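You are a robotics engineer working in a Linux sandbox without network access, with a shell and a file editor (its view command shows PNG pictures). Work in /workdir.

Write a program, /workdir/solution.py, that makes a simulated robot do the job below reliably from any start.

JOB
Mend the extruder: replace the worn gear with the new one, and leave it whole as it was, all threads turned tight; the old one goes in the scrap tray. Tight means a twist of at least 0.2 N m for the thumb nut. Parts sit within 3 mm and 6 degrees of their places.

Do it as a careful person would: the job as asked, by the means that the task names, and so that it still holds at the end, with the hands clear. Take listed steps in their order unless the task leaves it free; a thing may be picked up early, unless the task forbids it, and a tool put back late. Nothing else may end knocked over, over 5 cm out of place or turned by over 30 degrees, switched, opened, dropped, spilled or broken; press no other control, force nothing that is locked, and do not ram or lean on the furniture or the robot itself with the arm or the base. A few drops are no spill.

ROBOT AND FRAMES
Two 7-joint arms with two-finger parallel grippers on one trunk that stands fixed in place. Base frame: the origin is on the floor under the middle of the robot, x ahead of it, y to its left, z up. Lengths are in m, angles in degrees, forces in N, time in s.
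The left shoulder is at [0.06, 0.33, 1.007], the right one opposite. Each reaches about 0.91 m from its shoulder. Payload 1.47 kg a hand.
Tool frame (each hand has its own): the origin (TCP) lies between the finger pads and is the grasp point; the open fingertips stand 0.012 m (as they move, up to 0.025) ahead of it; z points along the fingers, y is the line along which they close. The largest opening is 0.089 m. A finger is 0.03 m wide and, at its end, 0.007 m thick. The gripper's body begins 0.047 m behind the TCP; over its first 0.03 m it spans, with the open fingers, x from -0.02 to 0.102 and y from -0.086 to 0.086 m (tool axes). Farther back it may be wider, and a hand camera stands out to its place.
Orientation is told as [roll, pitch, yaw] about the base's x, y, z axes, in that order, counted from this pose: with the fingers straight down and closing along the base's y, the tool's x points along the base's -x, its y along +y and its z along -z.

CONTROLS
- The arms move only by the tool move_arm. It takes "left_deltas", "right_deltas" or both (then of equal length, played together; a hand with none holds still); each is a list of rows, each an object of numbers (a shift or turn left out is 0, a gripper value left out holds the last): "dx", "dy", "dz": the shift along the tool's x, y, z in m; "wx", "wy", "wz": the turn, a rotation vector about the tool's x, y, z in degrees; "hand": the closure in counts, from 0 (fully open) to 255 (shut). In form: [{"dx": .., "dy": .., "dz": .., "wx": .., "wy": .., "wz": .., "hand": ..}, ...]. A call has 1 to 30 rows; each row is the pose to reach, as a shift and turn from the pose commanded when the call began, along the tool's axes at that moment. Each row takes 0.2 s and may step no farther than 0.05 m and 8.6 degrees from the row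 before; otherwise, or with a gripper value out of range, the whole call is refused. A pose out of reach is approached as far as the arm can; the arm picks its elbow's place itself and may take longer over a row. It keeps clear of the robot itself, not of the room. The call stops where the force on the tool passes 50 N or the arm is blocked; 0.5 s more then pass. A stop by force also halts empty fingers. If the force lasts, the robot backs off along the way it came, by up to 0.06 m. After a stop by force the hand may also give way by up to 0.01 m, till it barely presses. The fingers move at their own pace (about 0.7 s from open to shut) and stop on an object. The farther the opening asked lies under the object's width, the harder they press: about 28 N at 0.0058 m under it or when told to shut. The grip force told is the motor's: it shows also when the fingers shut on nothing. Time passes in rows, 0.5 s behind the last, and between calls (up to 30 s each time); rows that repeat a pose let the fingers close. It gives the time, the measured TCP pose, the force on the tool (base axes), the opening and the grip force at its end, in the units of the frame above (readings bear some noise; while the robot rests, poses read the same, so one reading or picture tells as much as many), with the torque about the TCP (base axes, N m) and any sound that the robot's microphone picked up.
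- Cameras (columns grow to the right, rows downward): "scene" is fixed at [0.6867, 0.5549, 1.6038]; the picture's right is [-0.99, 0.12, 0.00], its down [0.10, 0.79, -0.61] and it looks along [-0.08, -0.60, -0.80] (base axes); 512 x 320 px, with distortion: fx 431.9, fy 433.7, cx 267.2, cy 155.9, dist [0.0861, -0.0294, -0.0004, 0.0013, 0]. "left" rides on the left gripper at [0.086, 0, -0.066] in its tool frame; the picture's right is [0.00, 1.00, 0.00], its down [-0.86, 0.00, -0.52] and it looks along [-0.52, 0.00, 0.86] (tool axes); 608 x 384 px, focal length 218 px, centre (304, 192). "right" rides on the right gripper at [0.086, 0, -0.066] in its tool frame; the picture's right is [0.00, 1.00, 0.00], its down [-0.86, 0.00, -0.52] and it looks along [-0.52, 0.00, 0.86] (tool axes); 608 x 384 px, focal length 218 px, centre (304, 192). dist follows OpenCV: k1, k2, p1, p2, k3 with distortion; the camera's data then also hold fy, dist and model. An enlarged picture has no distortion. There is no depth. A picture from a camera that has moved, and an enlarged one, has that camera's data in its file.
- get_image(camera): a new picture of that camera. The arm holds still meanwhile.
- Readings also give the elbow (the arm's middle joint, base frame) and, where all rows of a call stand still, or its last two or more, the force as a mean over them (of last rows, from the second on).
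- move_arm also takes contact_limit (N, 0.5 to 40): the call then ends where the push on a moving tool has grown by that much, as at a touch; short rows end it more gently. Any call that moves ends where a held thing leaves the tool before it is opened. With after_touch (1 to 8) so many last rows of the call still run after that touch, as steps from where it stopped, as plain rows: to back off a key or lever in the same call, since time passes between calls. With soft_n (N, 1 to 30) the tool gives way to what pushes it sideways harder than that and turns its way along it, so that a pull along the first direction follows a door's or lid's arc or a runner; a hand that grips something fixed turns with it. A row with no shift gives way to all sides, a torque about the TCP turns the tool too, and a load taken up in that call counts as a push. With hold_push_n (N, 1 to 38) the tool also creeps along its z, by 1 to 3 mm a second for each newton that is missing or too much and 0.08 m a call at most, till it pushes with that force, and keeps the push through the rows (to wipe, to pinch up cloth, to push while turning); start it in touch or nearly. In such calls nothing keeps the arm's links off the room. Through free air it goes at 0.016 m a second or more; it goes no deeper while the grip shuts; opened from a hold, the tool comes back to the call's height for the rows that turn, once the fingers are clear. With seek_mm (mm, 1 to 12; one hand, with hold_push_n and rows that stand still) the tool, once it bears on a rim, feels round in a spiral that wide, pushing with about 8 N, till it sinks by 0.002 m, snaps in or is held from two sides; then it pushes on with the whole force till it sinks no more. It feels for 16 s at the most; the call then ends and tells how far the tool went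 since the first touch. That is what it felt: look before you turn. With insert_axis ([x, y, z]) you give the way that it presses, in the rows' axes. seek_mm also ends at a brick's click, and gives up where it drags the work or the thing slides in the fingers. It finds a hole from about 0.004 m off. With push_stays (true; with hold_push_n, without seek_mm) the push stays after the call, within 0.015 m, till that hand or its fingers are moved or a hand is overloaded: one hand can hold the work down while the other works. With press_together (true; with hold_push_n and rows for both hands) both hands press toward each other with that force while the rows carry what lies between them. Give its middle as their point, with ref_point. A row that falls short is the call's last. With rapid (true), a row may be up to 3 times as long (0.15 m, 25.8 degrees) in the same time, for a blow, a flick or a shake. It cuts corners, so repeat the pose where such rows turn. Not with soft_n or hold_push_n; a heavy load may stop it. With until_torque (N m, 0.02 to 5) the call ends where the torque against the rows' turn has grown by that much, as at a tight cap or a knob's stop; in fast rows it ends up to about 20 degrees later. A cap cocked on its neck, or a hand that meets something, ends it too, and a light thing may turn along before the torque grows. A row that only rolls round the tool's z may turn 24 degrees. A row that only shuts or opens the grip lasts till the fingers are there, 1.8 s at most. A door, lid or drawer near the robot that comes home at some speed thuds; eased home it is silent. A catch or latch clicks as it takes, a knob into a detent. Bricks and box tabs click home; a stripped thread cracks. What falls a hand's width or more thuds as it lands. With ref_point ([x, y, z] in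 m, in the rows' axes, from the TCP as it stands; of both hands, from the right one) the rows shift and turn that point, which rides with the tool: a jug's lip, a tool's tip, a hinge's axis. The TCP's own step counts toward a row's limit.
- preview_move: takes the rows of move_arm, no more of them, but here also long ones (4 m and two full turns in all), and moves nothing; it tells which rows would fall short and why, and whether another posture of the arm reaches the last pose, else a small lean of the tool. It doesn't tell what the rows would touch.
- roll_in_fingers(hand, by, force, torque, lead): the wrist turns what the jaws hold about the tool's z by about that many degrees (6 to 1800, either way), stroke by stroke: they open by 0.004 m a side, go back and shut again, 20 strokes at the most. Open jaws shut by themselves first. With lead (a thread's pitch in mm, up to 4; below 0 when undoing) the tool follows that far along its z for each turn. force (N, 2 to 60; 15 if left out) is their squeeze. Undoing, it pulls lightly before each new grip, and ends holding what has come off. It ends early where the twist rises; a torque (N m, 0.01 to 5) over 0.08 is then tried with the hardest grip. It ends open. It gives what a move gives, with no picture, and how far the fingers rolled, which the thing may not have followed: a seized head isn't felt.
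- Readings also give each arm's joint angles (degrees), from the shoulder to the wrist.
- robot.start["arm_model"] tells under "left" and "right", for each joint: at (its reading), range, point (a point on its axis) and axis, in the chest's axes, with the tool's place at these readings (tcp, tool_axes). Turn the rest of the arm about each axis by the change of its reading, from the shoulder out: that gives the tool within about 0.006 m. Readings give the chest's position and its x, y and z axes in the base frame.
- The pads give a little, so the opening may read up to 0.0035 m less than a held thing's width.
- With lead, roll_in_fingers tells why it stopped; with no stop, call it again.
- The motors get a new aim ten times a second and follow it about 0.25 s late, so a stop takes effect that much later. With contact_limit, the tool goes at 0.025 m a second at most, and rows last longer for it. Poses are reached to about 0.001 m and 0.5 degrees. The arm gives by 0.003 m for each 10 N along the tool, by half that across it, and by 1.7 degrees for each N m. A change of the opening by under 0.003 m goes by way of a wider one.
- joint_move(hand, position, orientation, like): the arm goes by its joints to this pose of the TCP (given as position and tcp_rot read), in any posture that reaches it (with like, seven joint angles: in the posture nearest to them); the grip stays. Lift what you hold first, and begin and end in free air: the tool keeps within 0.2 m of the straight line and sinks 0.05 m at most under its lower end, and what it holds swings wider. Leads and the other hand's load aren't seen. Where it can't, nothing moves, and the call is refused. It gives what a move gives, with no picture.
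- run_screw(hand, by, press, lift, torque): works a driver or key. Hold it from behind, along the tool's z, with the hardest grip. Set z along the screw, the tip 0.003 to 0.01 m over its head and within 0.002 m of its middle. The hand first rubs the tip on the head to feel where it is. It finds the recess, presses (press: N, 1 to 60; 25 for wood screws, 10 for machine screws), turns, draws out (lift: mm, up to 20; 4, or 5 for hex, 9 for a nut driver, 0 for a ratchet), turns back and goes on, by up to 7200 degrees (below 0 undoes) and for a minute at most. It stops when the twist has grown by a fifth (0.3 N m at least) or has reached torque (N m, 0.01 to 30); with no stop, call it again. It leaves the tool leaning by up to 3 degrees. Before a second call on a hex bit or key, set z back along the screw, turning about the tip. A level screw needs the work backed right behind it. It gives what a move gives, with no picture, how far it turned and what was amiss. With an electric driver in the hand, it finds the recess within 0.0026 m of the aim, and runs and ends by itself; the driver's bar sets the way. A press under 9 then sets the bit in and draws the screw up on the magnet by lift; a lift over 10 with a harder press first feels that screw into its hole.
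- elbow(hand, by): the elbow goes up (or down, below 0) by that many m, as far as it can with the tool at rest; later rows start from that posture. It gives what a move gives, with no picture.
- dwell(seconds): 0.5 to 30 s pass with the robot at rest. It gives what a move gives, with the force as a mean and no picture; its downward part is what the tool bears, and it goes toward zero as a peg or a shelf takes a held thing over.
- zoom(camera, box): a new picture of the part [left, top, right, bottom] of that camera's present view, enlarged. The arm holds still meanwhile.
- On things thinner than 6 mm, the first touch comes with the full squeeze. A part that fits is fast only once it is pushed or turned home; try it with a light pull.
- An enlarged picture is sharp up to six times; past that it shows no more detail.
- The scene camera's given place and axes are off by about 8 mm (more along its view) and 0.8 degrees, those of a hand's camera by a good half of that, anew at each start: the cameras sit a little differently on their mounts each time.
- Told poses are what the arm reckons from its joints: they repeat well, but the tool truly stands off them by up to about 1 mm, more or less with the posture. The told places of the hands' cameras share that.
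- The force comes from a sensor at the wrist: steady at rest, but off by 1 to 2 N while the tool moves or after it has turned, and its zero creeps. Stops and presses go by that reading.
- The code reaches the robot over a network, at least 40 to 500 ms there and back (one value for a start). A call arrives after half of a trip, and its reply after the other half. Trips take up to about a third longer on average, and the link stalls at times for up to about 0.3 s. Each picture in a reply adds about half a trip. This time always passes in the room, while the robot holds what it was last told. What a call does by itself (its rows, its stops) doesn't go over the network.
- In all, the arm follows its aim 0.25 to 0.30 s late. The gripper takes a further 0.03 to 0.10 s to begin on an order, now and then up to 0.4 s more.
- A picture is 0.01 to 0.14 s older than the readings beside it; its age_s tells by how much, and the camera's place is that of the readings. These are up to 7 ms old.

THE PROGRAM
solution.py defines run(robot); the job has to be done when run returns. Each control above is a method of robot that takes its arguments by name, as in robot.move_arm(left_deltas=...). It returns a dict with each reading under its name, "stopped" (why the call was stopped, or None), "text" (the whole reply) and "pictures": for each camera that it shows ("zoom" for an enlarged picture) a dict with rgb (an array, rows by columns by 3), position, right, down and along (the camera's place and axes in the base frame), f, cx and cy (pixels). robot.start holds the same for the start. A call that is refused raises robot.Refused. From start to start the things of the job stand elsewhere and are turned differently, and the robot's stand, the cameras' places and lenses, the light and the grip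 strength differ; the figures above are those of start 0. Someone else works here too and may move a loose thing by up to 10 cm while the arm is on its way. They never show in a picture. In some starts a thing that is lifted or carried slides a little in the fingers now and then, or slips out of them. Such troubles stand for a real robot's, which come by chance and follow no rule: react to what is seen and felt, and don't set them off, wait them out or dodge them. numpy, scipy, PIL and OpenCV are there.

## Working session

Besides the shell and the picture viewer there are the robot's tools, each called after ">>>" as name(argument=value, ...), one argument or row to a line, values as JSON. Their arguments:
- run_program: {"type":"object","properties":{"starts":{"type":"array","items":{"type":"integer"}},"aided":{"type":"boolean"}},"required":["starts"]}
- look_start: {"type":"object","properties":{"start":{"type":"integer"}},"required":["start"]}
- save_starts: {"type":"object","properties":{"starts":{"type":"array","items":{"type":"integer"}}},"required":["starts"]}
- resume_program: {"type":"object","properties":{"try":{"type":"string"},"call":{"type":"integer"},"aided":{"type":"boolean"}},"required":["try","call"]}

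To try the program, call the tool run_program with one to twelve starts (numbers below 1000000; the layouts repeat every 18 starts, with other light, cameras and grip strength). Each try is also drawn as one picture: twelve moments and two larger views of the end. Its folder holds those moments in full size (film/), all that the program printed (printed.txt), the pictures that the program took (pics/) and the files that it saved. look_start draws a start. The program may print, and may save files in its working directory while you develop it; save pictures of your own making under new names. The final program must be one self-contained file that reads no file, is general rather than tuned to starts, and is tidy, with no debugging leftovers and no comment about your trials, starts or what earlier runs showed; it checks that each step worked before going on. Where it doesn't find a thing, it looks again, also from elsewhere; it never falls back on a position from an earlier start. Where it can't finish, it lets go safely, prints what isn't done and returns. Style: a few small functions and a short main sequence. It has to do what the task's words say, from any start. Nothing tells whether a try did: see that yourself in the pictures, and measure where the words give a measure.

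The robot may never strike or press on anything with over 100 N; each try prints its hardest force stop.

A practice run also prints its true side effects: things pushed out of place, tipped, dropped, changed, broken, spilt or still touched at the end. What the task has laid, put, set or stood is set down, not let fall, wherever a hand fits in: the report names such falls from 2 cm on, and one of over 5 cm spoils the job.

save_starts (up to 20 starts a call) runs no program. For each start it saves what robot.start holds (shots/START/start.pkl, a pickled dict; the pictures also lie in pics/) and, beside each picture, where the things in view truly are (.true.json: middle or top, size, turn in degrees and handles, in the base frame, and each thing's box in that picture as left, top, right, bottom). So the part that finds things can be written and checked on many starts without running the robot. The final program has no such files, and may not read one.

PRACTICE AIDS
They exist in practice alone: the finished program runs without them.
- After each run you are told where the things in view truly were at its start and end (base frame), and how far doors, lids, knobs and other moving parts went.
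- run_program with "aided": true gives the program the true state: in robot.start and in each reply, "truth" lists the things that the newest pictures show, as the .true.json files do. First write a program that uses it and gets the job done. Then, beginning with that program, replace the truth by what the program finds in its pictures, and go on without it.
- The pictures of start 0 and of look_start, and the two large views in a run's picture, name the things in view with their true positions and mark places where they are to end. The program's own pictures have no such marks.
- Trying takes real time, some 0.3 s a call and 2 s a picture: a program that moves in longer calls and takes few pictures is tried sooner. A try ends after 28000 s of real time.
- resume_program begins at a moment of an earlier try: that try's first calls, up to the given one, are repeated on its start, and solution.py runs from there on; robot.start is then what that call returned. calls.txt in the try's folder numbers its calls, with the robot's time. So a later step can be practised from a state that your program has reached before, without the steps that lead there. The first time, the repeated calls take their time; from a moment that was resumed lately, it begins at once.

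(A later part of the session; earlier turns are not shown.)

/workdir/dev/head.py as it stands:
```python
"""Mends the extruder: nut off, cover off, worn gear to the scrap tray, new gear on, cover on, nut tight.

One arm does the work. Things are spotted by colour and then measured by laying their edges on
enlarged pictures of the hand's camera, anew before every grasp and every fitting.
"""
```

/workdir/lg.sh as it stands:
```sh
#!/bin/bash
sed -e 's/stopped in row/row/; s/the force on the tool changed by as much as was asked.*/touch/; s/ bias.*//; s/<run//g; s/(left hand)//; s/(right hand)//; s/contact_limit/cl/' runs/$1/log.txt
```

```bash
cd /workdir/dev; cat hand.py
```

```text
# ---------------------------------------------------------------- a hand

class Trouble(Exception):
    """A step did not go as it should."""


FULL_GAP = 0.0888
MOUNT = pose((0.086, 0, -0.066)) @ pose(turn=(0, -31.15, 0)) @ spin(90)
ACROSS = pose(turn=(90, 0, 0))


def fingertip(gap):
    """How far ahead of the TCP the fingertips stand; they swing on an arc."""
    return np.sqrt(0.055 ** 2 - (gap / 2 - 0.009) ** 2) - 0.0298


def fingers(gap):
    """The fingers and their links, in the tool's frame turned by ACROSS."""
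    half, tip = gap / 2 / MM, fingertip(gap) / MM
    shape = [block(76, 40, -50, 50, at=(0, -62), blank=True)]
    for side in (-1, 1):
        layer = lambda a, b: sorted((side * (half + a), side * (half + b)))
        shape += [block(29.5, 38, *layer(0.05, 2.4), at=(0, tip - 19.95), rounded=3.6),
                  block(28.85, 38, *layer(2.4, 7.6), at=(0, tip - 17.9), rounded=2.7),
                  block(28, 55, *layer(7.7, 16), at=(0, tip - 42), blank=True),
                  block(30, 45, *layer(1, 42), at=(0, tip - 60), blank=True)]
    return shape


def hand_outline(gap):
    """Points on the outside of the hand and on its camera's line of sight, in the tool's frame."""
    half, tip = gap / 2, fingertip(gap)
    points = [(x, side * (half + out), tip - back) for side in (-1, 1) for x in np.linspace(-0.015, 0.015, 5)
              for out, back in ((0, 0), (0.008, 0), (0, 0.012), (0.016, 0.014), (0.025, 0.03), (0.05, 0.055))]
    points += [(x, y, z) for y in (-0.035, 0, 0.035)
               for x, z in ((-0.045, -0.04), (-0.08, -0.09), (0.05, -0.035), (0.085, -0.035), (0.115, -0.035))]
    return np.array(points + [(0.086 * k, 0, 0.015 - 0.081 * k) for k in (0.3, 0.45, 0.6, 0.8)])


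class Hand:
    """One arm, moved by poses in the base frame."""

    def __init__(self, robot, side):
        self.robot, self.side = robot, side
        self.mirror = 1 if side == "left" else -1
        self.shoulder = np.add(robot.start["chest position"], robot.start["arm_model"][side]["point"][0])
        self.correction, self.bias = np.eye(4), np.zeros(3)
        self.read(robot.start)
        self.aim = self.at

    def read(self, reply):
        value = lambda name: np.array(reply[f"{self.side}_{name}"])
        turn = Rotation.from_euler("xyz", value("tcp_rot"), degrees=True).as_rotvec(degrees=True)
        self.at = pose(value("position") + self.bias, turn) @ FINGERS_DOWN
        self.gap, self.force, self.moment = value("finger_gap"), value("contact_force"), value("moment")

    def bearing(self, position):
        return np.degrees(np.arctan2(*(position - self.shoulder)[1::-1]))

    def heading(self, T):
        """The tool's yaw, counted from the arm's line. The wrist has its stop at 0 and 360."""
        return (yaw_of(T @ FINGERS_DOWN) - self.bearing(T[:3, 3])) % 360

    def headed(self, position, heading):
        return tool_pose(position, self.bearing(np.array(position)) + heading)

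    def overreach(self, T):
        """By how much the arm would have to be longer for this pose."""
        wrist = carry(T, (0, 0, -0.247)) - self.shoulder
        along = wrist @ T[:3, 2]
        return max(0.0, np.hypot(np.sqrt(wrist @ wrist - along ** 2) - 0.076, along) - 0.642)

    def drawn_in(self, T):
        inward = (self.shoulder - T[:3, 3]) * (1, 1, 0)
        while self.overreach(T) > 0:
            T = shifted(T, 0.002 * inward / np.linalg.norm(inward))
        return T

    def unfold(self, position, heading):
        """Goes there by the joints, into the posture with the elbow up."""
        bearing = self.bearing(np.array(position))
        like = [-self.mirror * bearing, 0, 0, 110, 0, 70, self.mirror * (heading - 180)]
        self.read(self.robot.joint_move(hand=self.side, position=[float(v) for v in position],
                                        orientation=[0, 0, float(wrap(bearing + heading))],
                                        like=[float(v) for v in like]))
        self.aim = self.at

    def play(self, steps, gap=None, **options):
        """Plays rows of (shift, turn) from the present aim. Gives why they were cut short, if they were."""
        rows = [dict(zip(("dx", "dy", "dz", "wx", "wy", "wz"), map(float, np.r_[step]))) for step in steps]
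        if gap is not None:
            rows[0]["hand"] = int(np.clip(round(255 * (1 - gap / FULL_GAP)), 0, 255))
        reply = self.robot.move_arm(**{f"{self.side}_deltas": rows}, **options)
        self.read(reply)
        cut_short = reply["stopped"] or ("out of reach" if "out of reach" in reply["text"] else None)
        self.aim = self.at if cut_short else self.aim @ pose(*steps[-1])
        return cut_short

    def path(self, start, goal, step):
        swing = self.heading(goal) - self.heading(start) + wrap(self.bearing(goal[:3, 3]) - self.bearing(start[:3, 3]))
        lean, shift = turn_of(inv(start) @ spin(-swing) @ goal), goal[:3, 3] - start[:3, 3]
        n = int(max(np.linalg.norm(shift) / step, (abs(swing) + np.linalg.norm(lean)) / 8)) + 1
        return [pose(start[:3, 3] + t * shift, (0, 0, t * swing)) @ pose(turn=turn_of(start)) @ pose(turn=t * lean)
                for t in np.arange(1, n + 1) / n]

    def follow(self, goals, step=0.04, gap=None, **options):
        poses = [T for a, b in zip([self.aim] + goals, goals) for T in self.path(a, b, step)]
        for k in range(0, len(poses), 24):
            relative = [inv(self.aim) @ T for T in poses[k:k + 24]]
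            cut_short = self.play([(T[:3, 3], turn_of(T)) for T in relative], gap, **options)
            if cut_short:
                return cut_short
        return None

    def move(self, *goals, **options):
        """A move through free air."""
        cut_short = self.follow(list(goals), **options)
        if cut_short:
            raise Trouble(f"a move was cut short ({cut_short})")

    def rise(self, by, **options):
        self.move(shifted(self.aim, by * UP), **options)

    def feel(self, goal, force):
        """Goes slowly, and stops at a touch. Gives whether it touched something."""
        return bool(self.follow([goal], step=0.005 if force > 6 else 0.003, contact_limit=force))

    def lower(self, by, force):
        return self.feel(shifted(self.aim, -by * UP), force)

    def grip(self, gap):
        self.play([((0, 0, 0), (0, 0, 0))] * 2, gap)

    def roll(self, degrees, advance=0.0, pace=20, **options):
        """Rolls about the tool's z, clockwise seen from behind, and advances along it."""
        n = min(30, int(np.ceil(abs(degrees) / pace)))
        steps = [((0, 0, advance * k / n), (0, 0, degrees * k / n)) for k in range(1, n + 1)]
        return self.play(steps, **options)

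    def view(self, picture):
        """The readings are brought in line with the camera's pose, so that seeing and moving agree."""
        view = View(picture, self.correction)
        tool = view.camera @ inv(MOUNT @ self.correction)
        self.bias = self.bias + (tool - self.at)[:3, 3]
        self.at, self.aim = tool, shifted(self.aim, (tool - self.aim)[:3, 3] / 2)
        view.in_the_way = [(fingers(self.gap), tool @ ACROSS)]
        return view

    def look(self):
        return self.view(self.robot.get_image(camera=self.side)["pictures"][self.side])

    def look_at(self, point, radius):
        """An enlarged picture of a ball round that point."""
        lens = self.robot.start["pictures"][self.side]
        size = np.array(lens["rgb"].shape[1::-1])
        x, y, depth = carry(inv(self.at @ MOUNT @ self.correction), point)
        box = size * np.clip(2 * lens["f"] * radius / max(depth, MM) / size[1], 1 / 6, 1)
        corner = np.clip(lens["f"] * np.array([x, y]) / max(depth, MM) + size / 2 - box / 2, 0, size - box)
        reply = self.robot.zoom(camera=self.side, box=[int(v) for v in np.r_[corner, corner + box]])
        return self.view(reply["pictures"]["zoom"])

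    def calibrate(self):
        """Finds how the camera sits on its mount from where it sees the fingers."""
        self.correction = np.eye(4)
        view = self.look_at(carry(self.at, (0, 0, 0.008)), 0.04)
        shape, told = view.in_the_way.pop()
        seen, share = locate(view, shape, told, 0.014, 0.014, (4, 4, 4, 0.2, 0.3, 0.05))
        self.correction = inv(view.camera) @ told @ inv(seen) @ view.camera
        return share > 0.6
```

```bash
cd /workdir/dev; cat job.py dbg.py f.py
```

```text
# ---------------------------------------------------------------- the things

STUD, DOWEL, IDLER = (-24, 17), (24, -17), (18.6, 2)
PLATE_HEIGHT = 0.060
EXTRUDER = [block(110, 100, -60, -48, rounded=1.5), block(42, 42, -48, -5.5, rounded=5, blank=True),
            block(67.8, 51.9, -5.5, 0, rounded=1.5), disc(2.4, 0, 15),
            disc(5.9, 0, 22, STUD), disc(2.8, 22, 33.5, STUD),
            disc(6, 0, 22, DOWEL), disc(3.1, 22, 26.6, DOWEL), disc(1.6, 29.9, 30, DOWEL),
            disc(6.3, 0, 8.2, IDLER), disc(2.7, 8.2, 8.21, IDLER),
            block(8, 11, 0, 7.5, (11, 20.9)), block(8, 11, 0, 7.5, (11, -20.9))]
NUT = [disc(13, -2, 7, sides=12), disc(7, -7, -2), disc(3.3, 7, 7.01), disc(3.3, -7.01, -7)]
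COVER = [block(68, 52, -4, 4, clear=True), disc(3.5, -4, 4, STUD, clear=True), disc(3.5, -4, 4, DOWEL, clear=True)]
GEAR = [disc(9, 0, 9.4), disc(8.4, 9.4, 10), disc(10, -10, 0), disc(2.75, 10, 10.01), disc(2.75, -10.01, -10)]

USUAL_BENCH_HEIGHT = 0.74
SEEN = 0.5
PITCH = 0.001
TIGHT = 0.3


class Thing:
    """period: the turn after which it looks the same (0: round). at: where it was last seen."""

    def __init__(self, name, shape, colour, radius, period):
        self.name, self.shape, self.colour, self.radius, self.period = name, shape, colour, radius, period
        self.at = None

    def turns(self, within=180, step=5):
        half = min(self.period / 2, within)
        return [spin(a) for a in np.arange(-half, half + 1, step)]


class Part(Thing):
    """Measures in mm. bite: how far the fingers go down its side. seat: its middle on the extruder.
    entry: how far over its seat it is clear of the pins."""

    def __init__(self, name, shape, colour, radius, period, width, height, bite, seat, entry):
        super().__init__(name, shape, colour, radius * MM, period)
        self.width, self.height, self.bite, self.entry = width * MM, height * MM, bite * MM, entry * MM
        self.seat, self.opening = pose(np.array(seat) * MM), self.width + 0.014
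        self.yaws = (0, 180) if period == 180 else range(0, 360, 10)
        self.seated = False


def gear(name, colour):
    return Part(name, GEAR, colour, 13, 0, 18, 20, 9, (0, 0, 10), 18)


# ---------------------------------------------------------------- seeing them

class Cell:
    """The bench, the things on it, and the hand that works there."""

    def __init__(self, robot):
        self.robot, self.bench = robot, Bench(USUAL_BENCH_HEIGHT)
        self.extruder = Thing("extruder", EXTRUDER, "dark", 0.05, 360)
        self.nut = Part("thumb nut", NUT, "brass", 15, 30, 25.5, 14, 11, (*STUD, 37), 6)
        self.cover = Part("cover", COVER, "clear", 40, 180, 52, 8, 7, (0, 0, 26), 14)
        self.worn_gear, self.new_gear = gear("worn gear", "other"), gear("new gear", "brass")
        self.parts = [self.nut, self.cover, self.worn_gear, self.new_gear]
        self.hand = self.held = self.in_hand = None
        self.middle = None
        self.headings = deque((40, 130, 180, 230, 320))

    def known(self, but=None):
        """The shapes and poses of the things whose place is known."""
        if self.held:
            self.held.at = self.hand.at @ self.in_hand
        return [(t.shape, t.at) for t in self.parts + [self.extruder] if t.at is not None and t is not but]

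    def seat(self, part):
        return self.extruder.at @ part.seat

    def dark_base(self, view):
        """The middle of the dark patch that has most of the bench and its trays round it."""
        a = np.radians(np.arange(0, 360, 10))
        ring = 0.09 * np.c_[np.cos(a), np.sin(a), 0 * a]
        bare = lambda p: np.mean(self.bench.read(self.bench.kind, p + ring) != Bench.UNKNOWN)
        patches = blobs(view, colours(view.rgb)["dark"] & ~view.hidden(), self.bench.height + 0.012, 0.006, 0.025)
        return max((p for p in patches if bare(p) > 0.5), key=bare, default=None)

    def chart(self):
        view = self.hand.look()
        view.in_the_way += self.known()
        self.bench.update(view, within=0.5)
        return view

    def overviews(self):
        """Wide pictures of the bench from one side after the other."""
        for _ in range(len(self.headings)):
            above = np.r_[self.middle[:2], self.bench.height + 0.25]
            goal = self.hand.headed(above, self.hand.mirror * self.headings[0])
            self.travel(self.hand.drawn_in(goal), None if self.held else FULL_GAP)
            yield self.chart()
            self.headings.rotate(-1)

    def measure(self, thing, guess, reach, depth, turns):
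        """The thing's pose near a guess, standing level, and the share of its edges that show there."""
        view = self.hand.look_at(guess[:3, 3], thing.radius + reach)
        view.in_the_way += self.known(but=thing)
        freedom = (2, 2, 2 * bool(depth), 0, 0, 2 * bool(thing.period))
        return locate(view, thing.shape, guess, reach, depth, freedom, turns)

    def place_extruder(self, at):
        """What sits on the extruder moves with it."""
        for part in self.parts:
            if part.seated:
                part.at = at @ (part.seat if part.at is None else inv(self.extruder.at) @ part.at)
        self.extruder.at, self.middle = at, at[:3, 3]

    def sight_extruder(self):
        at, share = self.measure(self.extruder, self.extruder.at, 0.008, 0, self.extruder.turns(10))
        if share > SEEN:
            self.place_extruder(at)
        return share > SEEN

    def sight(self, part, reach=0.008):
        """Measures a part that stands near where it was last seen. Gives whether it is there."""
        at, share = self.measure(part, part.at, reach, 0.006, part.turns(15))
        if share > SEEN:
            part.at = at
        return share > SEEN

    def sight_seated(self, part):
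        return self.sight_extruder() and self.sight(part, 0.003)

    def check_grip(self):
        part = self.held
        if abs(self.hand.gap - part.width + MM) > 3 * MM:
            self.held = part.at = None
            raise Trouble(f"the {part.name} has slipped out of the fingers")

    def sight_held(self):
        """Measures how the part lies in the fingers, where it may slide and tip."""
        self.check_grip()
        part, pivot = self.held, inv(self.in_hand)[:3, 1]
        view = self.hand.look_at(carry(self.hand.at, self.in_hand[:3, 3]), part.radius + 0.006)
        view.in_the_way += self.known(but=part)
        yaws = part.turns(10 * (part is self.nut), 10)
        turns = [pose(turn=pivot * a) @ yaw for a in range(-12, 13, 6) for yaw in yaws]
        freedom = (2, 1, 2, 0, 1.5, 0) if part is self.cover else (2, 2, 2, 1.5, 1.5, 2 * bool(part.period))
        T, share = locate(view, part.shape, self.hand.at @ self.in_hand, 0.005, 0.008, freedom, turns)
        if share < SEEN:
            raise Trouble(f"the {part.name} is not to be seen in the fingers")
        self.in_hand = inv(self.hand.at) @ T

    def find_extruder(self):
        for view in self.overviews():
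            view.in_the_way = view.in_the_way[:1]
            base = self.dark_base(view)
            if base is not None:
                guess = pose(np.r_[base[:2], self.bench.height + PLATE_HEIGHT])
                depth = 0.015 if self.extruder.at is None else 0
                at, share = self.measure(self.extruder, guess, 0.02, depth, self.extruder.turns())
                if share > SEEN:
                    self.place_extruder(at)
                    return self.chart()
        raise Trouble("the extruder is nowhere to be seen")

    def guesses(self, part, view):
        """Where a part might stand in a wide picture: small patches of its colour, or a clear one's outline."""
        bench, masks = self.bench, colours(view.rgb)
        low = bench.relief(self.middle) < 0.04
        middle = pose(np.r_[self.middle[:2], bench.height + part.height / 2])
        if part.colour == "clear":
            view.bring_out_faint_edges(but=masks["red"] | masks["blue"] | masks["dark"] | view.hidden())
            view.in_the_way = []
            shifts = bench.cells[low & (bench.away(self.middle) < 0.3)] - self.middle[:2]
            found = [search(view, part.shape[:1], middle @ turn, np.c_[shifts, 0 * shifts[:, 0]], 2.0)
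                     for turn in part.turns()]
            return [T for _, T in sorted(found, key=lambda f: -f[0])[:2]]
        if part.colour == "brass":
            view.in_the_way = [(shape, T) for shape, T in view.in_the_way if shape not in (EXTRUDER, COVER)]
        area = (part.width + 0.004) ** 2
        patches = blobs(view, masks[part.colour] & ~view.hidden(), bench.height + part.height, 0.15 * area, 4 * area)
        patches = sorted((p for p in patches if bench.read(low, p)), key=lambda p: np.linalg.norm(p - self.middle))
        return [pose(p - part.height / 2 * UP) for p in patches[:5]]

    def find(self, part):
        """Looks all over the bench for a part."""
        if part.seated:
            return self.find_extruder()
        part.at = None
        for view in self.overviews():
            found = [self.measure(part, T, 0.012, 0.015, part.turns(15)) for T in self.guesses(part, view)]
            at, share = max(found, key=lambda f: f[1], default=(None, 0))
            if share > SEEN + 0.1:
                part.at = at
                return view
        raise Trouble(f"the {part.name} is nowhere to be seen")

    def find_tray(self):
        """The middle of the scrap tray."""
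        for view in self.overviews():
            red = ndimage.binary_closing(colours(view.rgb)["red"], iterations=2)
            for middle in blobs(view, red, self.bench.height + 0.015, 0.007, 0.012):
                return middle
        raise Trouble("the scrap tray is nowhere to be seen")

    # ------------------------------------------------------------ choosing ways

    def best(self, tools, gap, but=None, heading=None):
        """Of these poses of the tool, the one that is in reach, keeps clear of things and needs least turning."""
        hand, relief = self.hand, self.bench.relief(self.middle)
        heading, weight = (hand.heading(hand.aim), 0.01) if heading is None else (heading, 10)
        points = np.array([carry(T, hand_outline(gap)) for T in tools])
        sunk = np.maximum(self.bench.read(relief, points) + self.bench.height - points[..., 2], 0)
        for shape, T in self.known(but):
            for prism in shape:
                sunk += np.maximum(0.005 - prism.distance(carry(inv(T), points)), 0)
        cost = [s.sum() / MM + 10 * hand.overreach(T) / MM + 5 * max(0, abs(hand.heading(T) - 180) - 155)
                + weight * abs(hand.heading(T) - heading) + 0.3 * lean_of(T @ FINGERS_DOWN)
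                for s, T in zip(sunk, tools)]
        return tools[int(np.argmin(cost))]

    def travel(self, goal, gap=None):
        """Up, over everything, and carefully down to the goal."""
        hand = self.hand
        height = max(self.bench.height + 0.155, goal[2, 3])
        over = [hand.drawn_in(shifted(T, max(0, height - T[2, 3]) * UP)) for T in (hand.aim, goal)]
        if hand.aim[2, 3] < height - 0.01:
            hand.move(over[0])
        hand.move(over[1], gap=gap)
        if over[1][2, 3] > goal[2, 3] + MM and hand.feel(goal, 8):
            raise Trouble("the hand met something on its way down")
        if self.held:
            self.check_grip()

    def free_spot(self, part):
        """The handiest place of bare bench for a part."""
        bench = self.bench
        room = np.minimum(bench.room(), bench.away(self.middle) - 0.07)
        for other in self.parts:
            if other is not part and other.at is not None:
                room = np.minimum(room, bench.away(other.at[:3, 3]) - other.radius)
        reach = bench.away(self.hand.shoulder)
        cost = bench.away(self.middle) + 5 * np.maximum(part.radius + 0.035 - room, 0)
        cost[(room < part.radius + 0.01) | (reach > 0.67) | (reach < 0.3)] = np.inf
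        if np.isinf(cost.min()):
            raise Trouble(f"there is no room for the {part.name}")
        return bench.cells[np.unravel_index(cost.argmin(), cost.shape)]


def lean_of(T):
    return np.degrees(np.arccos(min(1.0, T[2, 2])))


# ---------------------------------------------------------------- handling parts

def grasps(part):
    """Poses of the tool that grip a standing part from above, with the fingers clear of what it stands on."""
    found = []
    for lean in (0,) if part.seated else (0, -10, 10, -20, 20, -30, 30):
        tips = max(part.height / 2 - part.bite, 0.015 * abs(np.sin(np.radians(lean))) + MM - part.height / 2)
        back = pose(turn=(0, lean, 0)) @ pose((0, 0, -fingertip(part.width)))
        found += [part.at @ tool_pose((0, 0, tips), yaw) @ back for yaw in part.yaws]
    return found


def hover(cell, part, heading=None):
    """Brings the open fingers over a part and measures it from there."""
    for _ in range(3):
        if part.at is None:
            cell.find(part)
        grasp = cell.best(grasps(part), part.opening, part, heading)
        cell.travel(cell.hand.drawn_in(shifted(grasp, 0.04 * UP)), part.opening)
        if cell.sight_seated(part) if part.seated else cell.sight(part):
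            return
        cell.headings.rotate(-1)
        cell.find(part)
    raise Trouble(f"the {part.name} can't be seen from close by")


def approach(cell, part, heading=None):
    """Brings the open fingers down round a part."""
    hover(cell, part, heading)
    grasp = cell.best(grasps(part), part.opening, part)
    if cell.hand.feel(shifted(grasp, (part.bite + 0.005) * UP), 5) or cell.hand.feel(grasp, 5):
        raise Trouble(f"the fingers met something at the {part.name}")


def close_on(cell, part):
    cell.hand.grip(0)
    if abs(cell.hand.gap - part.width + MM) > 3 * MM:
        cell.hand.grip(part.opening)
        raise Trouble(f"the fingers did not close on the {part.name}")


def lift(cell, part):
    """Lifts the gripped part, clear of its pins if it is on them. The pads have squared and centred it."""
    cell.held, cell.in_hand = part, inv(cell.hand.at) @ part.at
    cell.in_hand[1, 3] = 0
    if part is cell.cover:
        y = cell.in_hand[:3, 1]
        cell.in_hand[:3, :3] = pose(turn=np.degrees(np.cross(y, (0, np.sign(y[1]), 0))))[:3, :3] @ cell.in_hand[:3, :3]
    if cell.hand.lower(-part.entry - 0.004, 5):
        let_go(cell)
        raise Trouble(f"the {part.name} did not come away")
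    part.seated = False
    cell.sight_held()


def take(cell, part):
    if cell.held is not part:
        approach(cell, part)
        close_on(cell, part)
        lift(cell, part)


def leave(cell):
    """Notes where the held part now stands by itself."""
    part, at = cell.held, cell.hand.at @ cell.in_hand
    part.at, cell.held = pose(at[:3, 3], (0, 0, yaw_of(at))), None
    off = at[:3, 3] - cell.seat(part)[:3, 3]
    part.seated = np.linalg.norm(off[:2]) < 0.004 and off[2] < part.entry + MM


def let_go(cell):
    cell.hand.grip(cell.held.opening)
    leave(cell)
    cell.hand.rise(0.03, step=0.015)
< truncated lines 324-333 >
...adius + 0.01):
        raise Trouble(f"the place for the {part.name} has changed")
    cell.sight_held()
    touched = hand.feel(shifted(cell.best(placings(), part.opening, part), 0.008 * UP), 3) or hand.lower(0.014, 3)
    cell.check_grip()
    if not touched or (hand.at @ cell.in_hand)[2, 3] - stand[2] > 0.004:
        raise Trouble(f"the {part.name} did not come to stand")
    let_go(cell)
    if not cell.sight(part):
        part.at = None
        raise Trouble(f"the {part.name} is not where it was set down")


def lay_aside(cell, part):
    take(cell, part)
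    set_down(cell, cell.free_spot(part), cell.bench.height, Bench.FREE)


def line_up(cell, part, heading=None):
    """Holds the part upright just over its pins. Gives the tool's pose for the part on its seat."""
    hand = cell.hand
    take(cell, part)
    if lean_of(cell.in_hand @ FINGERS_DOWN) > 12 or abs(cell.in_hand[0, 3]) > 0.006:
        lay_aside(cell, part)
        take(cell, part)
    seatings = lambda: [cell.seat(part) @ spin(a) @ inv(cell.in_hand) for a in part.yaws]
    goal = cell.best(seatings(), part.opening, part, heading)
    cell.travel(hand.drawn_in(shifted(goal, (part.entry + 0.018) * UP)))
    for _ in range(4):
        if not cell.sight_extruder():
            cell.find_extruder()
            raise Trouble("the extruder has been moved")
        cell.sight_held()
        goal = min(seatings(), key=lambda T: np.linalg.norm(turn_of(inv(T) @ hand.aim)))
        over = shifted(goal, (part.entry + 0.004) * UP)
        miss = (hand.at - over) @ cell.in_hand[:, 3]
        if np.linalg.norm(miss[:2]) < 0.7 * MM and abs(miss[2]) < 2 * MM:
            break
        if hand.feel(over, 5):
            raise Trouble(f"the {part.name} met something over its seat")
    return goal


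def check_seated(cell, part):
    if not cell.sight_seated(part):
        raise Trouble(f"the {part.name} is not to be seen on the extruder")
    off = part.at[:3, 3] - cell.seat(part)[:3, 3]
    if np.linalg.norm(off) > 2.5 * MM:
        raise Trouble(f"the {part.name} is {np.linalg.norm(off) / MM:.1f} mm off its seat")


def fit(cell, part):
    """Slides the gear or the cover down onto its seat."""
    hand = cell.hand
    goal = line_up(cell, part)
    hand.lower(hand.at[2, 3] - goal[2, 3] + 0.003, 6)
    cell.check_grip()
    if (hand.at @ cell.in_hand)[2, 3] - cell.seat(part)[2, 3] > 1.5 * MM:
        raise Trouble(f"the {part.name} did not go down onto its seat")
    let_go(cell)
    check_seated(cell, part)


# ---------------------------------------------------------------- the thumb nut

STROKE = 270
PRESS = 0.004


def regrip_nut(cell, heading):
    """Turns the open fingers back round the nut and grips it anew. Gives its height over the seat."""
    hand, nut = cell.hand, cell.nut
    hand.grip(nut.opening)
    hand.roll(hand.heading(hand.aim) - heading)
    if not cell.sight(nut, 0.005):
        raise Trouble("the thumb nut is not on its stud")
    hand.move(hand.headed(grasps(nut)[0][:3, 3], heading), step=0.01)
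    close_on(cell, nut)
    return nut.at[2, 3] - cell.seat(nut)[2, 3]


def turn_nut(cell, degrees, **options):
    cut_short = cell.hand.roll(degrees, PITCH * degrees / 360, **options)
    cell.nut.at = shifted(cell.nut.at, -PITCH * degrees / 360 * UP) @ spin(-degrees)
    return cut_short


def on_thread(cell):
    """A light pull tells whether the thread holds the nut."""
    hand, start = cell.hand, cell.hand.aim
    holds = hand.follow([shifted(start, 0.003 * UP)], step=0.0005, contact_limit=3)
    if holds:
        hand.move(start)
    return bool(holds)


def undo_nut(cell):
    hand, nut = cell.hand, cell.nut
    approach(cell, nut, heading=45)
    for stroke in range(14):
        height = regrip_nut(cell, 45)
        if stroke == 0 or height < 0.4 * MM:
            hand.rise(-PRESS)
            turn_nut(cell, -60, pace=6)
            hand.rise(PRESS)
            turn_nut(cell, 60 - STROKE)
        else:
            turn_nut(cell, -STROKE)
        if height > nut.entry - 2 * MM and not on_thread(cell):
            nut.at = shifted(nut.at, 0.003 * UP)
            return lift(cell, nut)
    raise Trouble("the thumb nut does not come off")


def start_nut(cell):
    """Sets the nut on the stud and turns it about its own axis, pressing lightly, till the thread has it."""
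    hand, nut = cell.hand, cell.nut
    line_up(cell, nut, heading=315)
    if not hand.lower(0.012, 3):
        raise Trouble("the thumb nut did not meet the stud")
    hand.rise(-0.0015)
    axis = pose((hand.aim @ cell.in_hand)[:3, 3])
    angles = np.arange(7.5, STROKE, 7.5)
    hand.follow([axis @ pose((0, 0, -PITCH * a / 360), (0, 0, -a)) @ inv(axis) @ hand.aim for a in angles])
    hand.rise(0.0015)
    if not on_thread(cell):
        raise Trouble("the thread did not take the thumb nut")
    leave(cell)


def tighten_nut(cell):
    """Runs the nut down. For the last of it the hand goes slowly and presses the extruder onto the bench."""
    hand = cell.hand
    for _ in range(14):
        if regrip_nut(cell, 315) > 1.3 * MM:
            turn_nut(cell, STROKE, until_torque=0.2)
            continue
        hand.rise(-PRESS)
        for _ in range(STROKE // 45):
            missing = TIGHT - float(hand.moment[2])
            if missing < 0.03 or turn_nut(cell, 45, pace=3, until_torque=missing):
                hand.grip(cell.nut.opening)
                hand.rise(0.035, step=0.015)
                return check_seated(cell, cell.nut)
        hand.rise(PRESS)
    raise Trouble("the thumb nut does not get tight")


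# ---------------------------------------------------------------- the job

def choose_hand(cell):
    """Takes the arm with the shorter reach to the work, and swings the other one aside."""
    robot = cell.robot
    view = View(robot.start["pictures"]["scene"])
    cell.bench.update(view, within=3)
    cell.middle = cell.dark_base(view)
    if cell.middle is None:
        cell.middle = np.array([0.55, 0, cell.bench.height])
    masks, relief = colours(view.rgb), cell.bench.relief(cell.middle)
    level = cell.bench.height + 0.015
    places = [(cell.middle, 0.58)] + [(p, 0.63) for p in blobs(view, masks["red"], level, 0.004, 0.02)]
    places += [(p, 0.68) for p in blobs(view, masks["brass"], level, 0.0001, 0.0007) if cell.bench.read(relief, p) < 0.04]
    strain = lambda hand: max(np.linalg.norm((p - hand.shoulder)[:2]) - easy for p, easy in places)
    cell.hand, idle = sorted((Hand(robot, "left"), Hand(robot, "right")), key=strain)
    idle.unfold(idle.shoulder + (0.28, 0.08 * idle.mirror, 0.05), 180 - 130 * idle.mirror)
    toward = (cell.middle - cell.hand.shoulder) * (1, 1, 0)
    cell.hand.unfold(cell.hand.shoulder + 0.42 * toward / np.linalg.norm(toward), 180 - 140 * cell.hand.mirror)


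def survey(cell):
    hand = cell.hand
    hand.grip(0.04)
    if not hand.calibrate():
        raise Trouble("the camera does not see the fingers")
    for part in (cell.nut, cell.cover, cell.worn_gear):
        part.seated = True
    cell.find_extruder()
    cell.find(cell.new_gear)
    hover(cell, cell.nut, heading=45)
    error = cell.nut.at[2, 3] - cell.seat(cell.nut)[2, 3]
    cell.nut.at = shifted(cell.nut.at, -error * UP)
    cell.place_extruder(shifted(cell.extruder.at, error * UP))
    cell.bench.height = cell.extruder.at[2, 3] - PLATE_HEIGHT


def take_off_nut(cell):
    if cell.nut.seated:
        undo_nut(cell)
    lay_aside(cell, cell.nut)


def scrap_worn_gear(cell):
    tray = cell.find_tray()
    take(cell, cell.worn_gear)
    set_down(cell, tray, cell.bench.height + 0.004, Bench.RED)


def screw_on_nut(cell):
    if cell.nut.seated:
        approach(cell, cell.nut, heading=315)
    else:
        start_nut(cell)
    tighten_nut(cell)


def back_off(cell):
    """Frees the hand from whatever it was at. A part that is stuck is let go."""
    hand = cell.hand
    if not cell.held:
        hand.grip(hand.gap + 0.012)
    if hand.lower(-0.03, 10) and cell.held:
        let_go(cell)


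def attempt(cell, step, tries=6):
    """Gives whether the step was done. After a mishap it begins anew from how things then stand."""
    for again in range(tries):
        try:
            if again and cell.hand:
                back_off(cell)
            step(cell)
            return True
        except (Trouble, cell.robot.Refused) as trouble:
            print(f"Mishap: {trouble}.")
    return False


def withdraw(cell):
    """Sets down what the hand still holds and lifts it clear."""
    if cell.held:
        lay_aside(cell, cell.held)
    cell.hand.grip(cell.hand.gap + 0.012)
    cell.hand.move(cell.hand.drawn_in(shifted(cell.hand.aim, (cell.bench.height + 0.25 - cell.hand.aim[2, 3]) * UP)))


STEPS = [("choose an arm", choose_hand),
         ("find the extruder and the new gear", survey),
         ("take off the thumb nut", take_off_nut),
         ("take off the cover", lambda cell: lay_aside(cell, cell.cover)),
         ("put the worn gear in the scrap tray", scrap_worn_gear),
         ("fit the new gear", lambda cell: fit(cell, cell.new_gear)),
         ("fit the cover", lambda cell: fit(cell, cell.cover)),
         ("screw the thumb nut on tight", screw_on_nut)]


def run(robot):
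    cell = Cell(robot)
    to_do = list(STEPS)
    while to_do and attempt(cell, to_do[0][1]):
        to_do.pop(0)
    if cell.hand:
        attempt(cell, withdraw)
    print("Not done: " + ", ".join(name for name, _ in to_do) + "." if to_do else "The extruder is mended.")


# ================================================================ logging (development only)
import time as _time, traceback as _tb, pickle as _pickle
np.set_printoptions(precision=1, suppress=True, linewidth=200)
_S = {"n": 0, "truth": {}, "side": "left", "t": 0, "at": None, "fits": []}
_NAMES = {id(NUT): "nut", id(COVER): "cover", id(GEAR): "gear", id(EXTRUDER): "extruder"}


class _Logged:
    def __init__(self, robot):
        self._r, self.start, self.Refused = robot, robot.start, robot.Refused

    def __getattr__(self, name):
        def call(**kw):
            r = getattr(self._r, name)(**kw)
            _S["n"] += 1
            for t in r.get("truth", []) or []:
                if "centre" in t: _S["truth"][t["name"]] = (t["centre"], t["yaw"], t["tilt"])
            side = kw.get("hand") or ("left" if "left_deltas" in kw else "right" if "right_deltas" in kw else _S["side"])
            if name in ("zoom", "get_image"):
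                return r
            _S["side"], _S["t"] = side, r["time"]
            g = lambda k: r[side + "_" + k]
            rows = kw.get(side + "_deltas", [{}]); last = rows[-1]
            opts = {k: v for k, v in kw.items() if "deltas" not in k and k not in ("like", "hand", "position", "orientation")}
            who = "<".join(f.name for f in _tb.extract_stack()[-2:-8:-1] if f.name not in ("play", "follow", "move", "<lambda>", "run", "_run", "wrapped"))
            print(f"  #{_S['n']} t{r['time']:.0f} {who[:34]} n{len(rows)} h{rows[0].get('hand','')} {opts or ''} p{np.array(g('position'))*1000} r{g('tcp_rot')} F{g('contact_force')} Mz{g('moment')[2]} gap{g('finger_gap')*1000:.1f}"
                  + (f" STOP {r['stopped'][:130]}" if r["stopped"] else "")
                  + "".join(" !" + l[:150] for l in r["text"].split("\n") if "reach" in l or "sound" in l.lower() or "heard" in l or "microphone" in l))
            return r
        return call


_locate = locate
def locate(view, shape, T, reach, depth, freedom, turns=(np.eye(4),)):
    t0 = _time.process_time()
    R, share = _locate(view, shape, T, reach, depth, freedom, turns)
    name = _NAMES.get(id(shape), "fingers")
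    who = "<".join(f.name for f in _tb.extract_stack()[-2:-6:-1] if f.name not in ("measure", "wrapped"))
    key = {"nut": ["thumb nut"], "cover": ["gear cover"], "gear": ["new gear", "worn gear"], "extruder": ["extruder"]}.get(name, [])
    true = [_S["truth"][k] for k in key if k in _S["truth"]]
    true = min(true, key=lambda t: np.linalg.norm(np.array(t[0]) - R[:3, 3])) if true else None
    H = inv(_S['hand'].at) @ R
    txt = f"FIT #{_S['n']} {name} {who} share {share:.2f} at {R[:3,3]*1000} yaw {yaw_of(R):.1f} lean {lean_of(R):.1f} moved {(R-T)[:3,3]*1000} intool {H[:3,3]*1000}"
    print(txt, f"true {true}" if true else "", f"cpu {_time.process_time()-t0:.1f} bias {_S['hand'].bias*1000}")
    _S["fits"].append(dict(n=_S["n"], name=name, who=who, camera=view.camera, tool=_S['hand'].at, at=_S["at"], f=view.f, centre=view.centre, guess=T, R=R, share=share, reach=reach, depth=depth,
                           freedom=freedom, turns=turns, gap=_S["gap"], true=true, others=[(_NAMES.get(id(s), "fingers"), P) for s, P in view.in_the_way],
                           png=cv2.imencode(".png", view.rgb)[1].tobytes()))
    return R, share


_read = Hand.read
def _logged_read(self, reply):
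    _read(self, reply); _S["at"], _S["gap"], _S["hand"] = self.at, float(self.gap), self
Hand.read = _logged_read

_init = Trouble.__init__
def _trouble(self, *a):
    _init(self, *a); print("TROUBLE", *a, _S["truth"])
Trouble.__init__ = _trouble

_run = run
def run(robot):
    import sys as _sys
    _out = _sys.stdout; _sys.stdout = _log = open("log.txt", "w", buffering=1)
    try:
        _run(_Logged(robot))
    except Exception:
        _tb.print_exc(file=_log)
    finally:
        _sys.stdout = _out; _log.close()
        _lines = open("log.txt").read().split("\n")
        for _l in [l for l in _lines if not l.startswith(("  #", "FIT")) and l][-12:]: print(_l[:150])
        _pickle.dump(_S["fits"], open("fits.pkl", "wb"))
        print("END t", _S["t"], "calls", _S["n"])
import pickle, sys
exec(open('/workdir/dev/head.py').read()+open('/workdir/dev/geo.py').read()+open('/workdir/dev/seeing.py').read()+open('/workdir/dev/hand.py').read()+open('/workdir/dev/job.py').read())
np.set_printoptions(precision=1, suppress=True, linewidth=200)
SH={'nut':NUT,'cover':COVER,'gear':GEAR,'extruder':EXTRUDER}
def fits(run): return {f['n']:f for f in pickle.load(open(f'/workdir/runs/{run}/fits.pkl','rb'))}
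def mkview(f):
    rgb=cv2.imdecode(np.frombuffer(f['png'],np.uint8),1)
    c=f['camera']
    v=View(dict(rgb=rgb,f=f['f'],cx=f['centre'][0]+.5,cy=f['centre'][1]+.5,position=c[:3,3],right=c[:3,0],down=c[:3,1],along=c[:3,2]))
    v.in_the_way=[(SH.get(n) or fingers(f['gap']),P) for n,P in f['others']]
    return v
def drawn(v,items,k=2):
    im=cv2.resize(v.rgb,None,fx=k,fy=k,interpolation=cv2.INTER_CUBIC)
    for shape,T,col in items:
        p,_=v.edges(shape,T,5)
        for u in (v.pixels(carry(T,p))+.5)*k: cv2.circle(im,(int(u[0]),int(u[1])),1,col,-1)
    return im
def save(name,ims,cols=1):
    ims=list(ims)
    while len(ims)%cols: ims.append(ims[0]*0)
    cv2.imwrite(name,np.vstack([np.hstack(ims[i:i+cols]) for i in range(0,len(ims),cols)])[...,::-1])
import glob,json
from PIL import Image
def load(p):
    d=json.load(open(p.replace('.png','.json'))); d['rgb']=np.array(Image.open(p).convert('RGB')); return d
```

```bash
cd /workdir/dev; grep -n "def set_down" -A 22 job.py; cd ..; ls runs/009_start4 runs/009_start4/film; ./lg.sh 009_start4 | cut -c1-230 | tail -n 70
```

```text
326:def set_down(cell, spot, floor, kind):
327-    """Stands the held part on a spot, feeling for the floor there."""
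328-    part, hand = cell.held, cell.hand
329-    stand = np.r_[spot[:2], floor + part.height / 2]
330-    placings = lambda: [pose(stand, (0, 0, a)) @ inv(cell.in_hand) for a in range(0, 360, 15)]
331-    cell.travel(shifted(cell.best(placings(), part.opening, part), 0.025 * UP))
332-    cell.chart()
333-    if not cell.bench.shows(kind, spot, part.radius + 0.01):
334-        raise Trouble(f"the place for the {part.name} has changed")
335-    cell.sight_held()
336-    touched = hand.feel(shifted(cell.best(placings(), part.opening, part), 0.008 * UP), 3) or hand.lower(0.014, 3)
337-    cell.check_grip()
338-    if not touched or (hand.at @ cell.in_hand)[2, 3] - stand[2] > 0.004:
339-        raise Trouble(f"the {part.name} did not come to stand")
340-    let_go(cell)
341-    if not cell.sight(part):
342-        part.at = None
343-        raise Trouble(f"the {part.name} is not where it was set down")
344-
345-
346-def lay_aside(cell, part):
347-    take(cell, part)
348-    set_down(cell, cell.free_spot(part), cell.bench.height, Bench.FREE)
runs/009_start4:
calls.txt
film
film.png
fits.pkl
log.txt
pics
printed.txt
solution.py

runs/009_start4/film:
00_0s.png
01_24s.png
02_43s.png
03_54s.png
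04_70s.png
05_90s.png
06_109s.png
07_130s.png
08_154s.png
09_174s.png
10_212s.png
11_245s.png
  #62 t122 regrip_nut<undo_nut<take_off_nut n1 h  p[636.6  63.1 863.8] r[-0.1, -0.1, 20.1] F[0.0, -0.1, 0.1] Mz0.0 gap39.2
  #63 t123 grip<close_on<regrip_nut<undo_nut< n2 h255  p[636.5  63.5 863.8] r[-0.1, -0.1, 20.1] F[-0.2, -0.3, -0.2] Mz0.01 gap24.1
  #64 t127 roll<turn_nut<undo_nut<take_off_nu n14 h  p[636.5  63.4 864.5] r[0.0, 0.0, -69.8] F[-0.5, 0.0, 0.3] Mz-0.01 gap24.1
  #65 t129 on_thread<undo_nut<take_off_nut<at n7 h {'cl': 3} p[636.5  63.4 864.5] r[0.0, 0.0, -69.8] F[-0.4, -0.5, 0.0] Mz0.01 gap24.1 STOP row 5 : touch
  #66 t130 on_thread<undo_nut<take_off_nut n1 h  p[636.5  63.4 864.5] r[0.0, 0.0, -69.9] F[0.2, -2.0, 0.1] Mz0.02 gap24.1
  #67 t131 grip<regrip_nut<undo_nut<take_off_ n2 h142  p[636.6  64.5 864.5] r[0.0, -0.1, -69.9] F[-0.3, -0.2, 0.0] Mz0.0 gap39.2
  #68 t135 roll<regrip_nut<undo_nut<take_off_ n14 h  p[637.   65.2 864.6] r[0.3, -0.1, 19.9] F[-0.1, 0.5, 0.0] Mz0.0 gap39.2
FIT #69 nut sight<regrip_nut<undo_nut share 1.00 at [636.8  63.4 842.7] yaw -47.6 lean 0.0 moved [ 0.   0.2 -0.1] intool [-0.1 -0.7 21.2] true ([0.636, 0.063, 0.842], -47.0, 0) cpu 0.7
  #70 t137 regrip_nut<undo_nut<take_off_nut n1 h  p[636.2  64.2 864.8] r[0.2, -0.2, 20.1] F[-0.1, -0.1, -0.6] Mz-0.01 gap39.2
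  #71 t139 grip<close_on<regrip_nut<undo_nut< n2 h255  p[637.3  63.7 864.8] r[0.2, -0.2, 20.1] F[0.9, -1.2, -0.1] Mz-0.02 gap24.1
  #72 t143 roll<turn_nut<undo_nut<take_off_nu n14 h  p[636.6  63.  865.6] r[0.1, -0.2, -69.8] F[-0.1, -2.8, -0.3] Mz0.0 gap24.1
  #73 t145 on_thread<undo_nut<take_off_nut<at n7 h {'cl': 3} p[637.1  64.7 868.2] r[0.1, 0.0, -69.9] F[0.2, -0.1, -0.5] Mz0.0 gap24.1
  #74 t146 feel<lower<lift<undo_nut n4 h {'cl': 5} p[636.3  64.  877.9] r[0.1, -0.1, -70.0] F[-0.1, -0.1, -0.6] Mz0.0 gap24.1
FIT #75 nut sight_held<lift<undo_nut<take_off_nut share 0.97 at [636.9  65.3 856.1] yaw -136.4 lean 0.4 moved [-0.2  0.8 -0.4] intool [ 0.7  0.  21.5] true ([0.636, 0.064, 0.855], -138.0, 0) cpu 1.1
  #76 t149 travel<set_down<lay_aside n1 h  p[637.2  64.4 896.1] r[0.1, 0.0, -70.0] F[0.1, 0.6, -0.9] Mz0.0 gap24.1
  #77 t151 travel<set_down<lay_aside n4 h  p[519.5 139.8 895.7] r[0.4, 0.2, -69.0] F[-0.1, 0.0, -0.3] Mz0.0 gap10.1 !heard: thud
  #78 t152 feel<travel<set_down<lay_aside n21 h {'cl': 8} p[520.2 139.8 895.9] r[0.4, 0.2, -69.0] F[0.0, -0.1, -0.3] Mz0.0 gap0.0 STOP row 2 : the held thing left the tool; the commanded pose is now the measured one
TROUBLE the hand met something on its way down {'new gear': ([0.587, 0.177, 0.75], -71.0, 0), 'gear cover': ([0.607, 0.058, 0.826], -135.0, 0), 'thumb nut': ([0.548, 0.16, 0.747], 7.0, 180), 'worn gear': ([0.607, 0.058, 0.81], -13
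Mishap: the hand met something on its way down.
  #79 t154 feel<lower<back_off<attempt n7 h {'cl': 10} p[520.  139.8 926.5] r[0.4, 0.2, -69.0] F[0.1, 0.1, -0.5] Mz0.0 gap0.0
  #80 t155 travel<set_down<lay_aside n1 h  p[519.4 139.1 895.7] r[-0.1, 0.4, -68.4] F[0.0, -0.7, -0.1] Mz0.0 gap0.0
  #81 t160 feel<travel<set_down<lay_aside n21 h {'cl': 8} p[519.3 138.8 794.2] r[-0.1, 0.4, -68.5] F[0.1, -0.2, -0.3] Mz0.0 gap0.0
TROUBLE the thumb nut has slipped out of the fingers {'new gear': ([0.587, 0.177, 0.75], -71.0, 0), 'gear cover': ([0.607, 0.058, 0.826], -135.0, 0), 'thumb nut': ([0.452, 0.163, 0.747], 9.0, 180), 'worn gear': ([0.607, 0.058, 0.8
Mishap: the thumb nut has slipped out of the fingers.
  #82 t162 grip<back_off<attempt n2 h221  p[519.2 138.6 794.3] r[0.0, 0.4, -68.5] F[0.4, 0.1, -0.2] Mz0.0 gap12.0
  #83 t164 feel<lower<back_off<attempt n7 h {'cl': 10} p[519.  138.9 824.9] r[-0.1, 0.4, -68.5] F[0.0, -0.6, 0.1] Mz-0.01 gap12.0
  #84 t166 travel<overviews<find n5 h  p[519.4 139.1 991.2] r[0.0, 0.3, -68.5] F[0.5, -0.4, 0.1] Mz0.0 gap12.0
  #85 t171 travel<overviews<find n24 h0  p[579.5  83.3 990.9] r[0.1, 0.0, 100.6] F[-0.7, 0.0, 0.1] Mz0.01 gap88.5
  #86 t174 travel<overviews<find n11 h0  p[607.3  57.6 991.1] r[0.1, 0.0, 13.7] F[0.6, -0.2, 0.4] Mz-0.01 gap88.5
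FIT #88 nut find<hover<approach share 0.76 at [454.4 162.4 743.7] yaw 8.6 lean 0.0 moved [-1.6  2.8 -3.8] intool [124.1 138.3 246.7] true ([0.452, 0.163, 0.747], 9.0, 180) cpu 0.5
  #89 t178 travel<hover<approach n6 h142  p[453.  162.1 895.6] r[-0.1, -0.2, 18.4] F[0.7, -0.3, 0.3] Mz-0.01 gap40.0
  #90 t183 feel<travel<hover<approach n19 h {'cl': 8} p[454.1 162.3 805.1] r[0.0, -0.1, 18.4] F[0.0, 0.1, 0.0] Mz0.0 gap40.0
FIT #91 nut sight<hover<approach share 0.83 at [453.1 162.7 742.4] yaw 9.1 lean 0.0 moved [-1.3  0.3 -1.3] intool [ 0.8  1.1 62.1] true ([0.452, 0.163, 0.747], 9.0, 180) cpu 1.2
  #92 t187 feel<approach<take<lay_aside n9 h {'cl': 5} p[460.6 165.2 781.5] r[0.1, 20.1, 18.9] F[0.0, -0.3, -0.1] Mz0.0 gap40.0
  #93 t189 feel<approach<take<lay_aside n6 h {'cl': 5} p[460.3 165.5 768.5] r[0.1, 20.1, 18.9] F[0.0, 0.6, 0.4] Mz0.01 gap39.5 STOP row 6 : touch
TROUBLE the fingers met something at the thumb nut {'new gear': ([0.587, 0.177, 0.75], -71.0, 0), 'gear cover': ([0.607, 0.058, 0.826], -135.0, 0), 'thumb nut': ([0.452, 0.163, 0.747], 9.0, 180), 'worn gear': ([0.607, 0.058, 0.81]
Mishap: the fingers met something at the thumb nut.
  #94 t191 grip<back_off<attempt n2 h107  p[460.3 165.4 768.5] r[0.1, 20.0, 18.9] F[0.0, 0.2, -0.2] Mz0.01 gap51.5
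  #95 t193 feel<lower<back_off<attempt n7 h {'cl': 10} p[460.7 166.2 798.4] r[0.1, 20.0, 19.0] F[0.7, -0.3, -0.1] Mz-0.02 gap51.5
  #96 t195 travel<hover<approach n3 h  p[460.4 165.5 896.2] r[0.1, 20.0, 19.0] F[-0.1, 0.5, -0.3] Mz0.03 gap51.5
  #97 t196 travel<hover<approach n1 h142  p[461.3 165.8 895.9] r[0.1, 20.1, 19.5] F[0.1, -0.1, -0.4] Mz-0.01 gap39.5
  #98 t200 feel<travel<hover<approach n19 h {'cl': 8} p[461.5 166.  805.3] r[0.1, 20.1, 19.4] F[0.1, -0.2, 0.5] Mz0.0 gap39.5
FIT #99 nut sight<hover<approach share 0.80 at [453.3 163.  742.3] yaw 9.1 lean 0.0 moved [ 0.2  0.3 -0. ] intool [-13.    0.   61.5] true ([0.452, 0.163, 0.747], 9.0, 180) cpu 0.6
  #100 t204 feel<approach<take<lay_aside n8 h {'cl': 5} p[461.5 165.8 781.5] r[0.1, 20.1, 19.5] F[-0.4, -0.3, 0.0] Mz0.0 gap39.5
  #101 t206 feel<approach<take<lay_aside n6 h {'cl': 5} p[461.7 165.4 768.5] r[0.1, 20.0, 19.5] F[-0.6, 0.6, 0.5] Mz0.02 gap39.5 STOP row 6 : touch
TROUBLE the fingers met something at the thumb nut {'new gear': ([0.587, 0.177, 0.75], -71.0, 0), 'gear cover': ([0.607, 0.058, 0.826], -135.0, 0), 'thumb nut': ([0.452, 0.163, 0.747], 9.0, 180), 'worn gear': ([0.607, 0.058, 0.81]
Mishap: the fingers met something at the thumb nut.
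  #102 t208 grip<back_off<attempt n2 h107  p[461.7 165.4 768.5] r[0.1, 20.0, 19.5] F[-0.2, 0.3, -0.7] Mz0.02 gap51.5
  #103 t210 feel<lower<back_off<attempt n7 h {'cl': 10} p[461.1 166.4 798.5] r[0.0, 20.0, 19.4] F[0.0, 0.3, 0.6] Mz0.0 gap51.5
  #104 t212 travel<hover<approach n3 h  p[460.9 166.3 895.9] r[0.0, 19.9, 19.5] F[0.4, 0.1, 0.2] Mz-0.01 gap51.5
  #105 t213 travel<hover<approach n1 h142  p[461.2 167.1 896. ] r[0.1, 20.0, 19.0] F[0.3, 0.6, -0.1] Mz0.02 gap39.5
  #106 t218 feel<travel<hover<approach n19 h {'cl': 8} p[461.2 166.3 805.6] r[0.1, 20.1, 19.0] F[-0.2, -0.6, 0.9] Mz-0.02 gap39.5
FIT #107 nut sight<hover<approach share 0.81 at [453.3 162.8 742.3] yaw 9.2 lean 0.0 moved [-0.  -0.2 -0. ] intool [-13.4  -0.6  61.8] true ([0.452, 0.163, 0.747], 9.0, 180) cpu 0.8
  #108 t222 feel<approach<take<lay_aside n9 h {'cl': 5} p[460.6 166.6 781.6] r[0.1, 20.1, 19.0] F[0.2, 0.4, -0.4] Mz0.02 gap39.5
  #109 t224 feel<approach<take<lay_aside n6 h {'cl': 5} p[461.1 166.4 768.6] r[0.1, 20.0, 19.0] F[0.1, 0.0, 0.9] Mz-0.01 gap39.5 STOP row 6 : touch
TROUBLE the fingers met something at the thumb nut {'new gear': ([0.587, 0.177, 0.75], -71.0, 0), 'gear cover': ([0.607, 0.058, 0.826], -135.0, 0), 'thumb nut': ([0.452, 0.163, 0.747], 9.0, 180), 'worn gear': ([0.607, 0.058, 0.81]
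Mishap: the fingers met something at the thumb nut.
  #110 t225 grip<back_off<attempt n2 h107  p[461.  166.3 768.6] r[0.1, 20.0, 19.0] F[0.1, -0.3, 0.4] Mz-0.02 gap51.5
  #111 t228 feel<lower<back_off<attempt n7 h {'cl': 10} p[460.8 166.3 798.6] r[0.0, 20.0, 19.0] F[0.0, -0.1, -0.3] Mz-0.01 gap51.5
  #112 t229 travel<hover<approach n3 h  p[460.3 166.8 896.1] r[0.0, 19.9, 19.0] F[-0.3, 0.4, 0.1] Mz0.02 gap51.5
  #113 t231 travel<hover<approach n1 h142  p[460.4 166.5 895.9] r[0.0, 20.0, 19.0] F[-0.3, 0.3, 0.0] Mz0.02 gap39.5
  #114 t236 feel<travel<hover<approach n19 h {'cl': 8} p[461.  165.3 805.1] r[0.1, 20.1, 19.0] F[0.2, -0.6, 0.4] Mz-0.03 gap39.5
FIT #115 nut sight<hover<approach share 0.81 at [453.4 163.2 742.3] yaw 9.3 lean 0.0 moved [0.1 0.3 0. ] intool [-13.5   0.5  61.6] true ([0.452, 0.163, 0.747], 9.0, 180) cpu 0.6
  #116 t239 feel<approach<take<lay_aside n8 h {'cl': 5} p[460.7 166.7 781.7] r[0.1, 20.1, 19.5] F[0.0, -0.2, 0.1] Mz-0.01 gap39.5
  #117 t241 feel<approach<take<lay_aside n6 h {'cl': 5} p[461.  166.1 768.6] r[0.0, 20.0, 19.4] F[0.1, 0.3, -0.1] Mz0.0 gap39.5 STOP row 6 : touch
TROUBLE the fingers met something at the thumb nut {'new gear': ([0.587, 0.177, 0.75], -71.0, 0), 'gear cover': ([0.607, 0.058, 0.826], -135.0, 0), 'thumb nut': ([0.452, 0.163, 0.747], 9.0, 180), 'worn gear': ([0.607, 0.058, 0.81]
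Mishap: the fingers met something at the thumb nut.
  #118 t243 grip<withdraw<attempt n2 h107  p[461.  166.1 768.6] r[0.0, 20.0, 19.5] F[0.4, 0.4, -0.5] Mz0.01 gap51.5
  #119 t245 withdraw<attempt n6 h  p[460.1 167.4 991. ] r[0.0, 19.9, 19.5] F[-0.3, -0.1, -0.6] Mz0.0 gap51.5
Not done: take off the thumb nut, take off the cover, put the worn gear in the scrap tray, fit the new gear, fit the cover, screw the thumb nut on tight.
```

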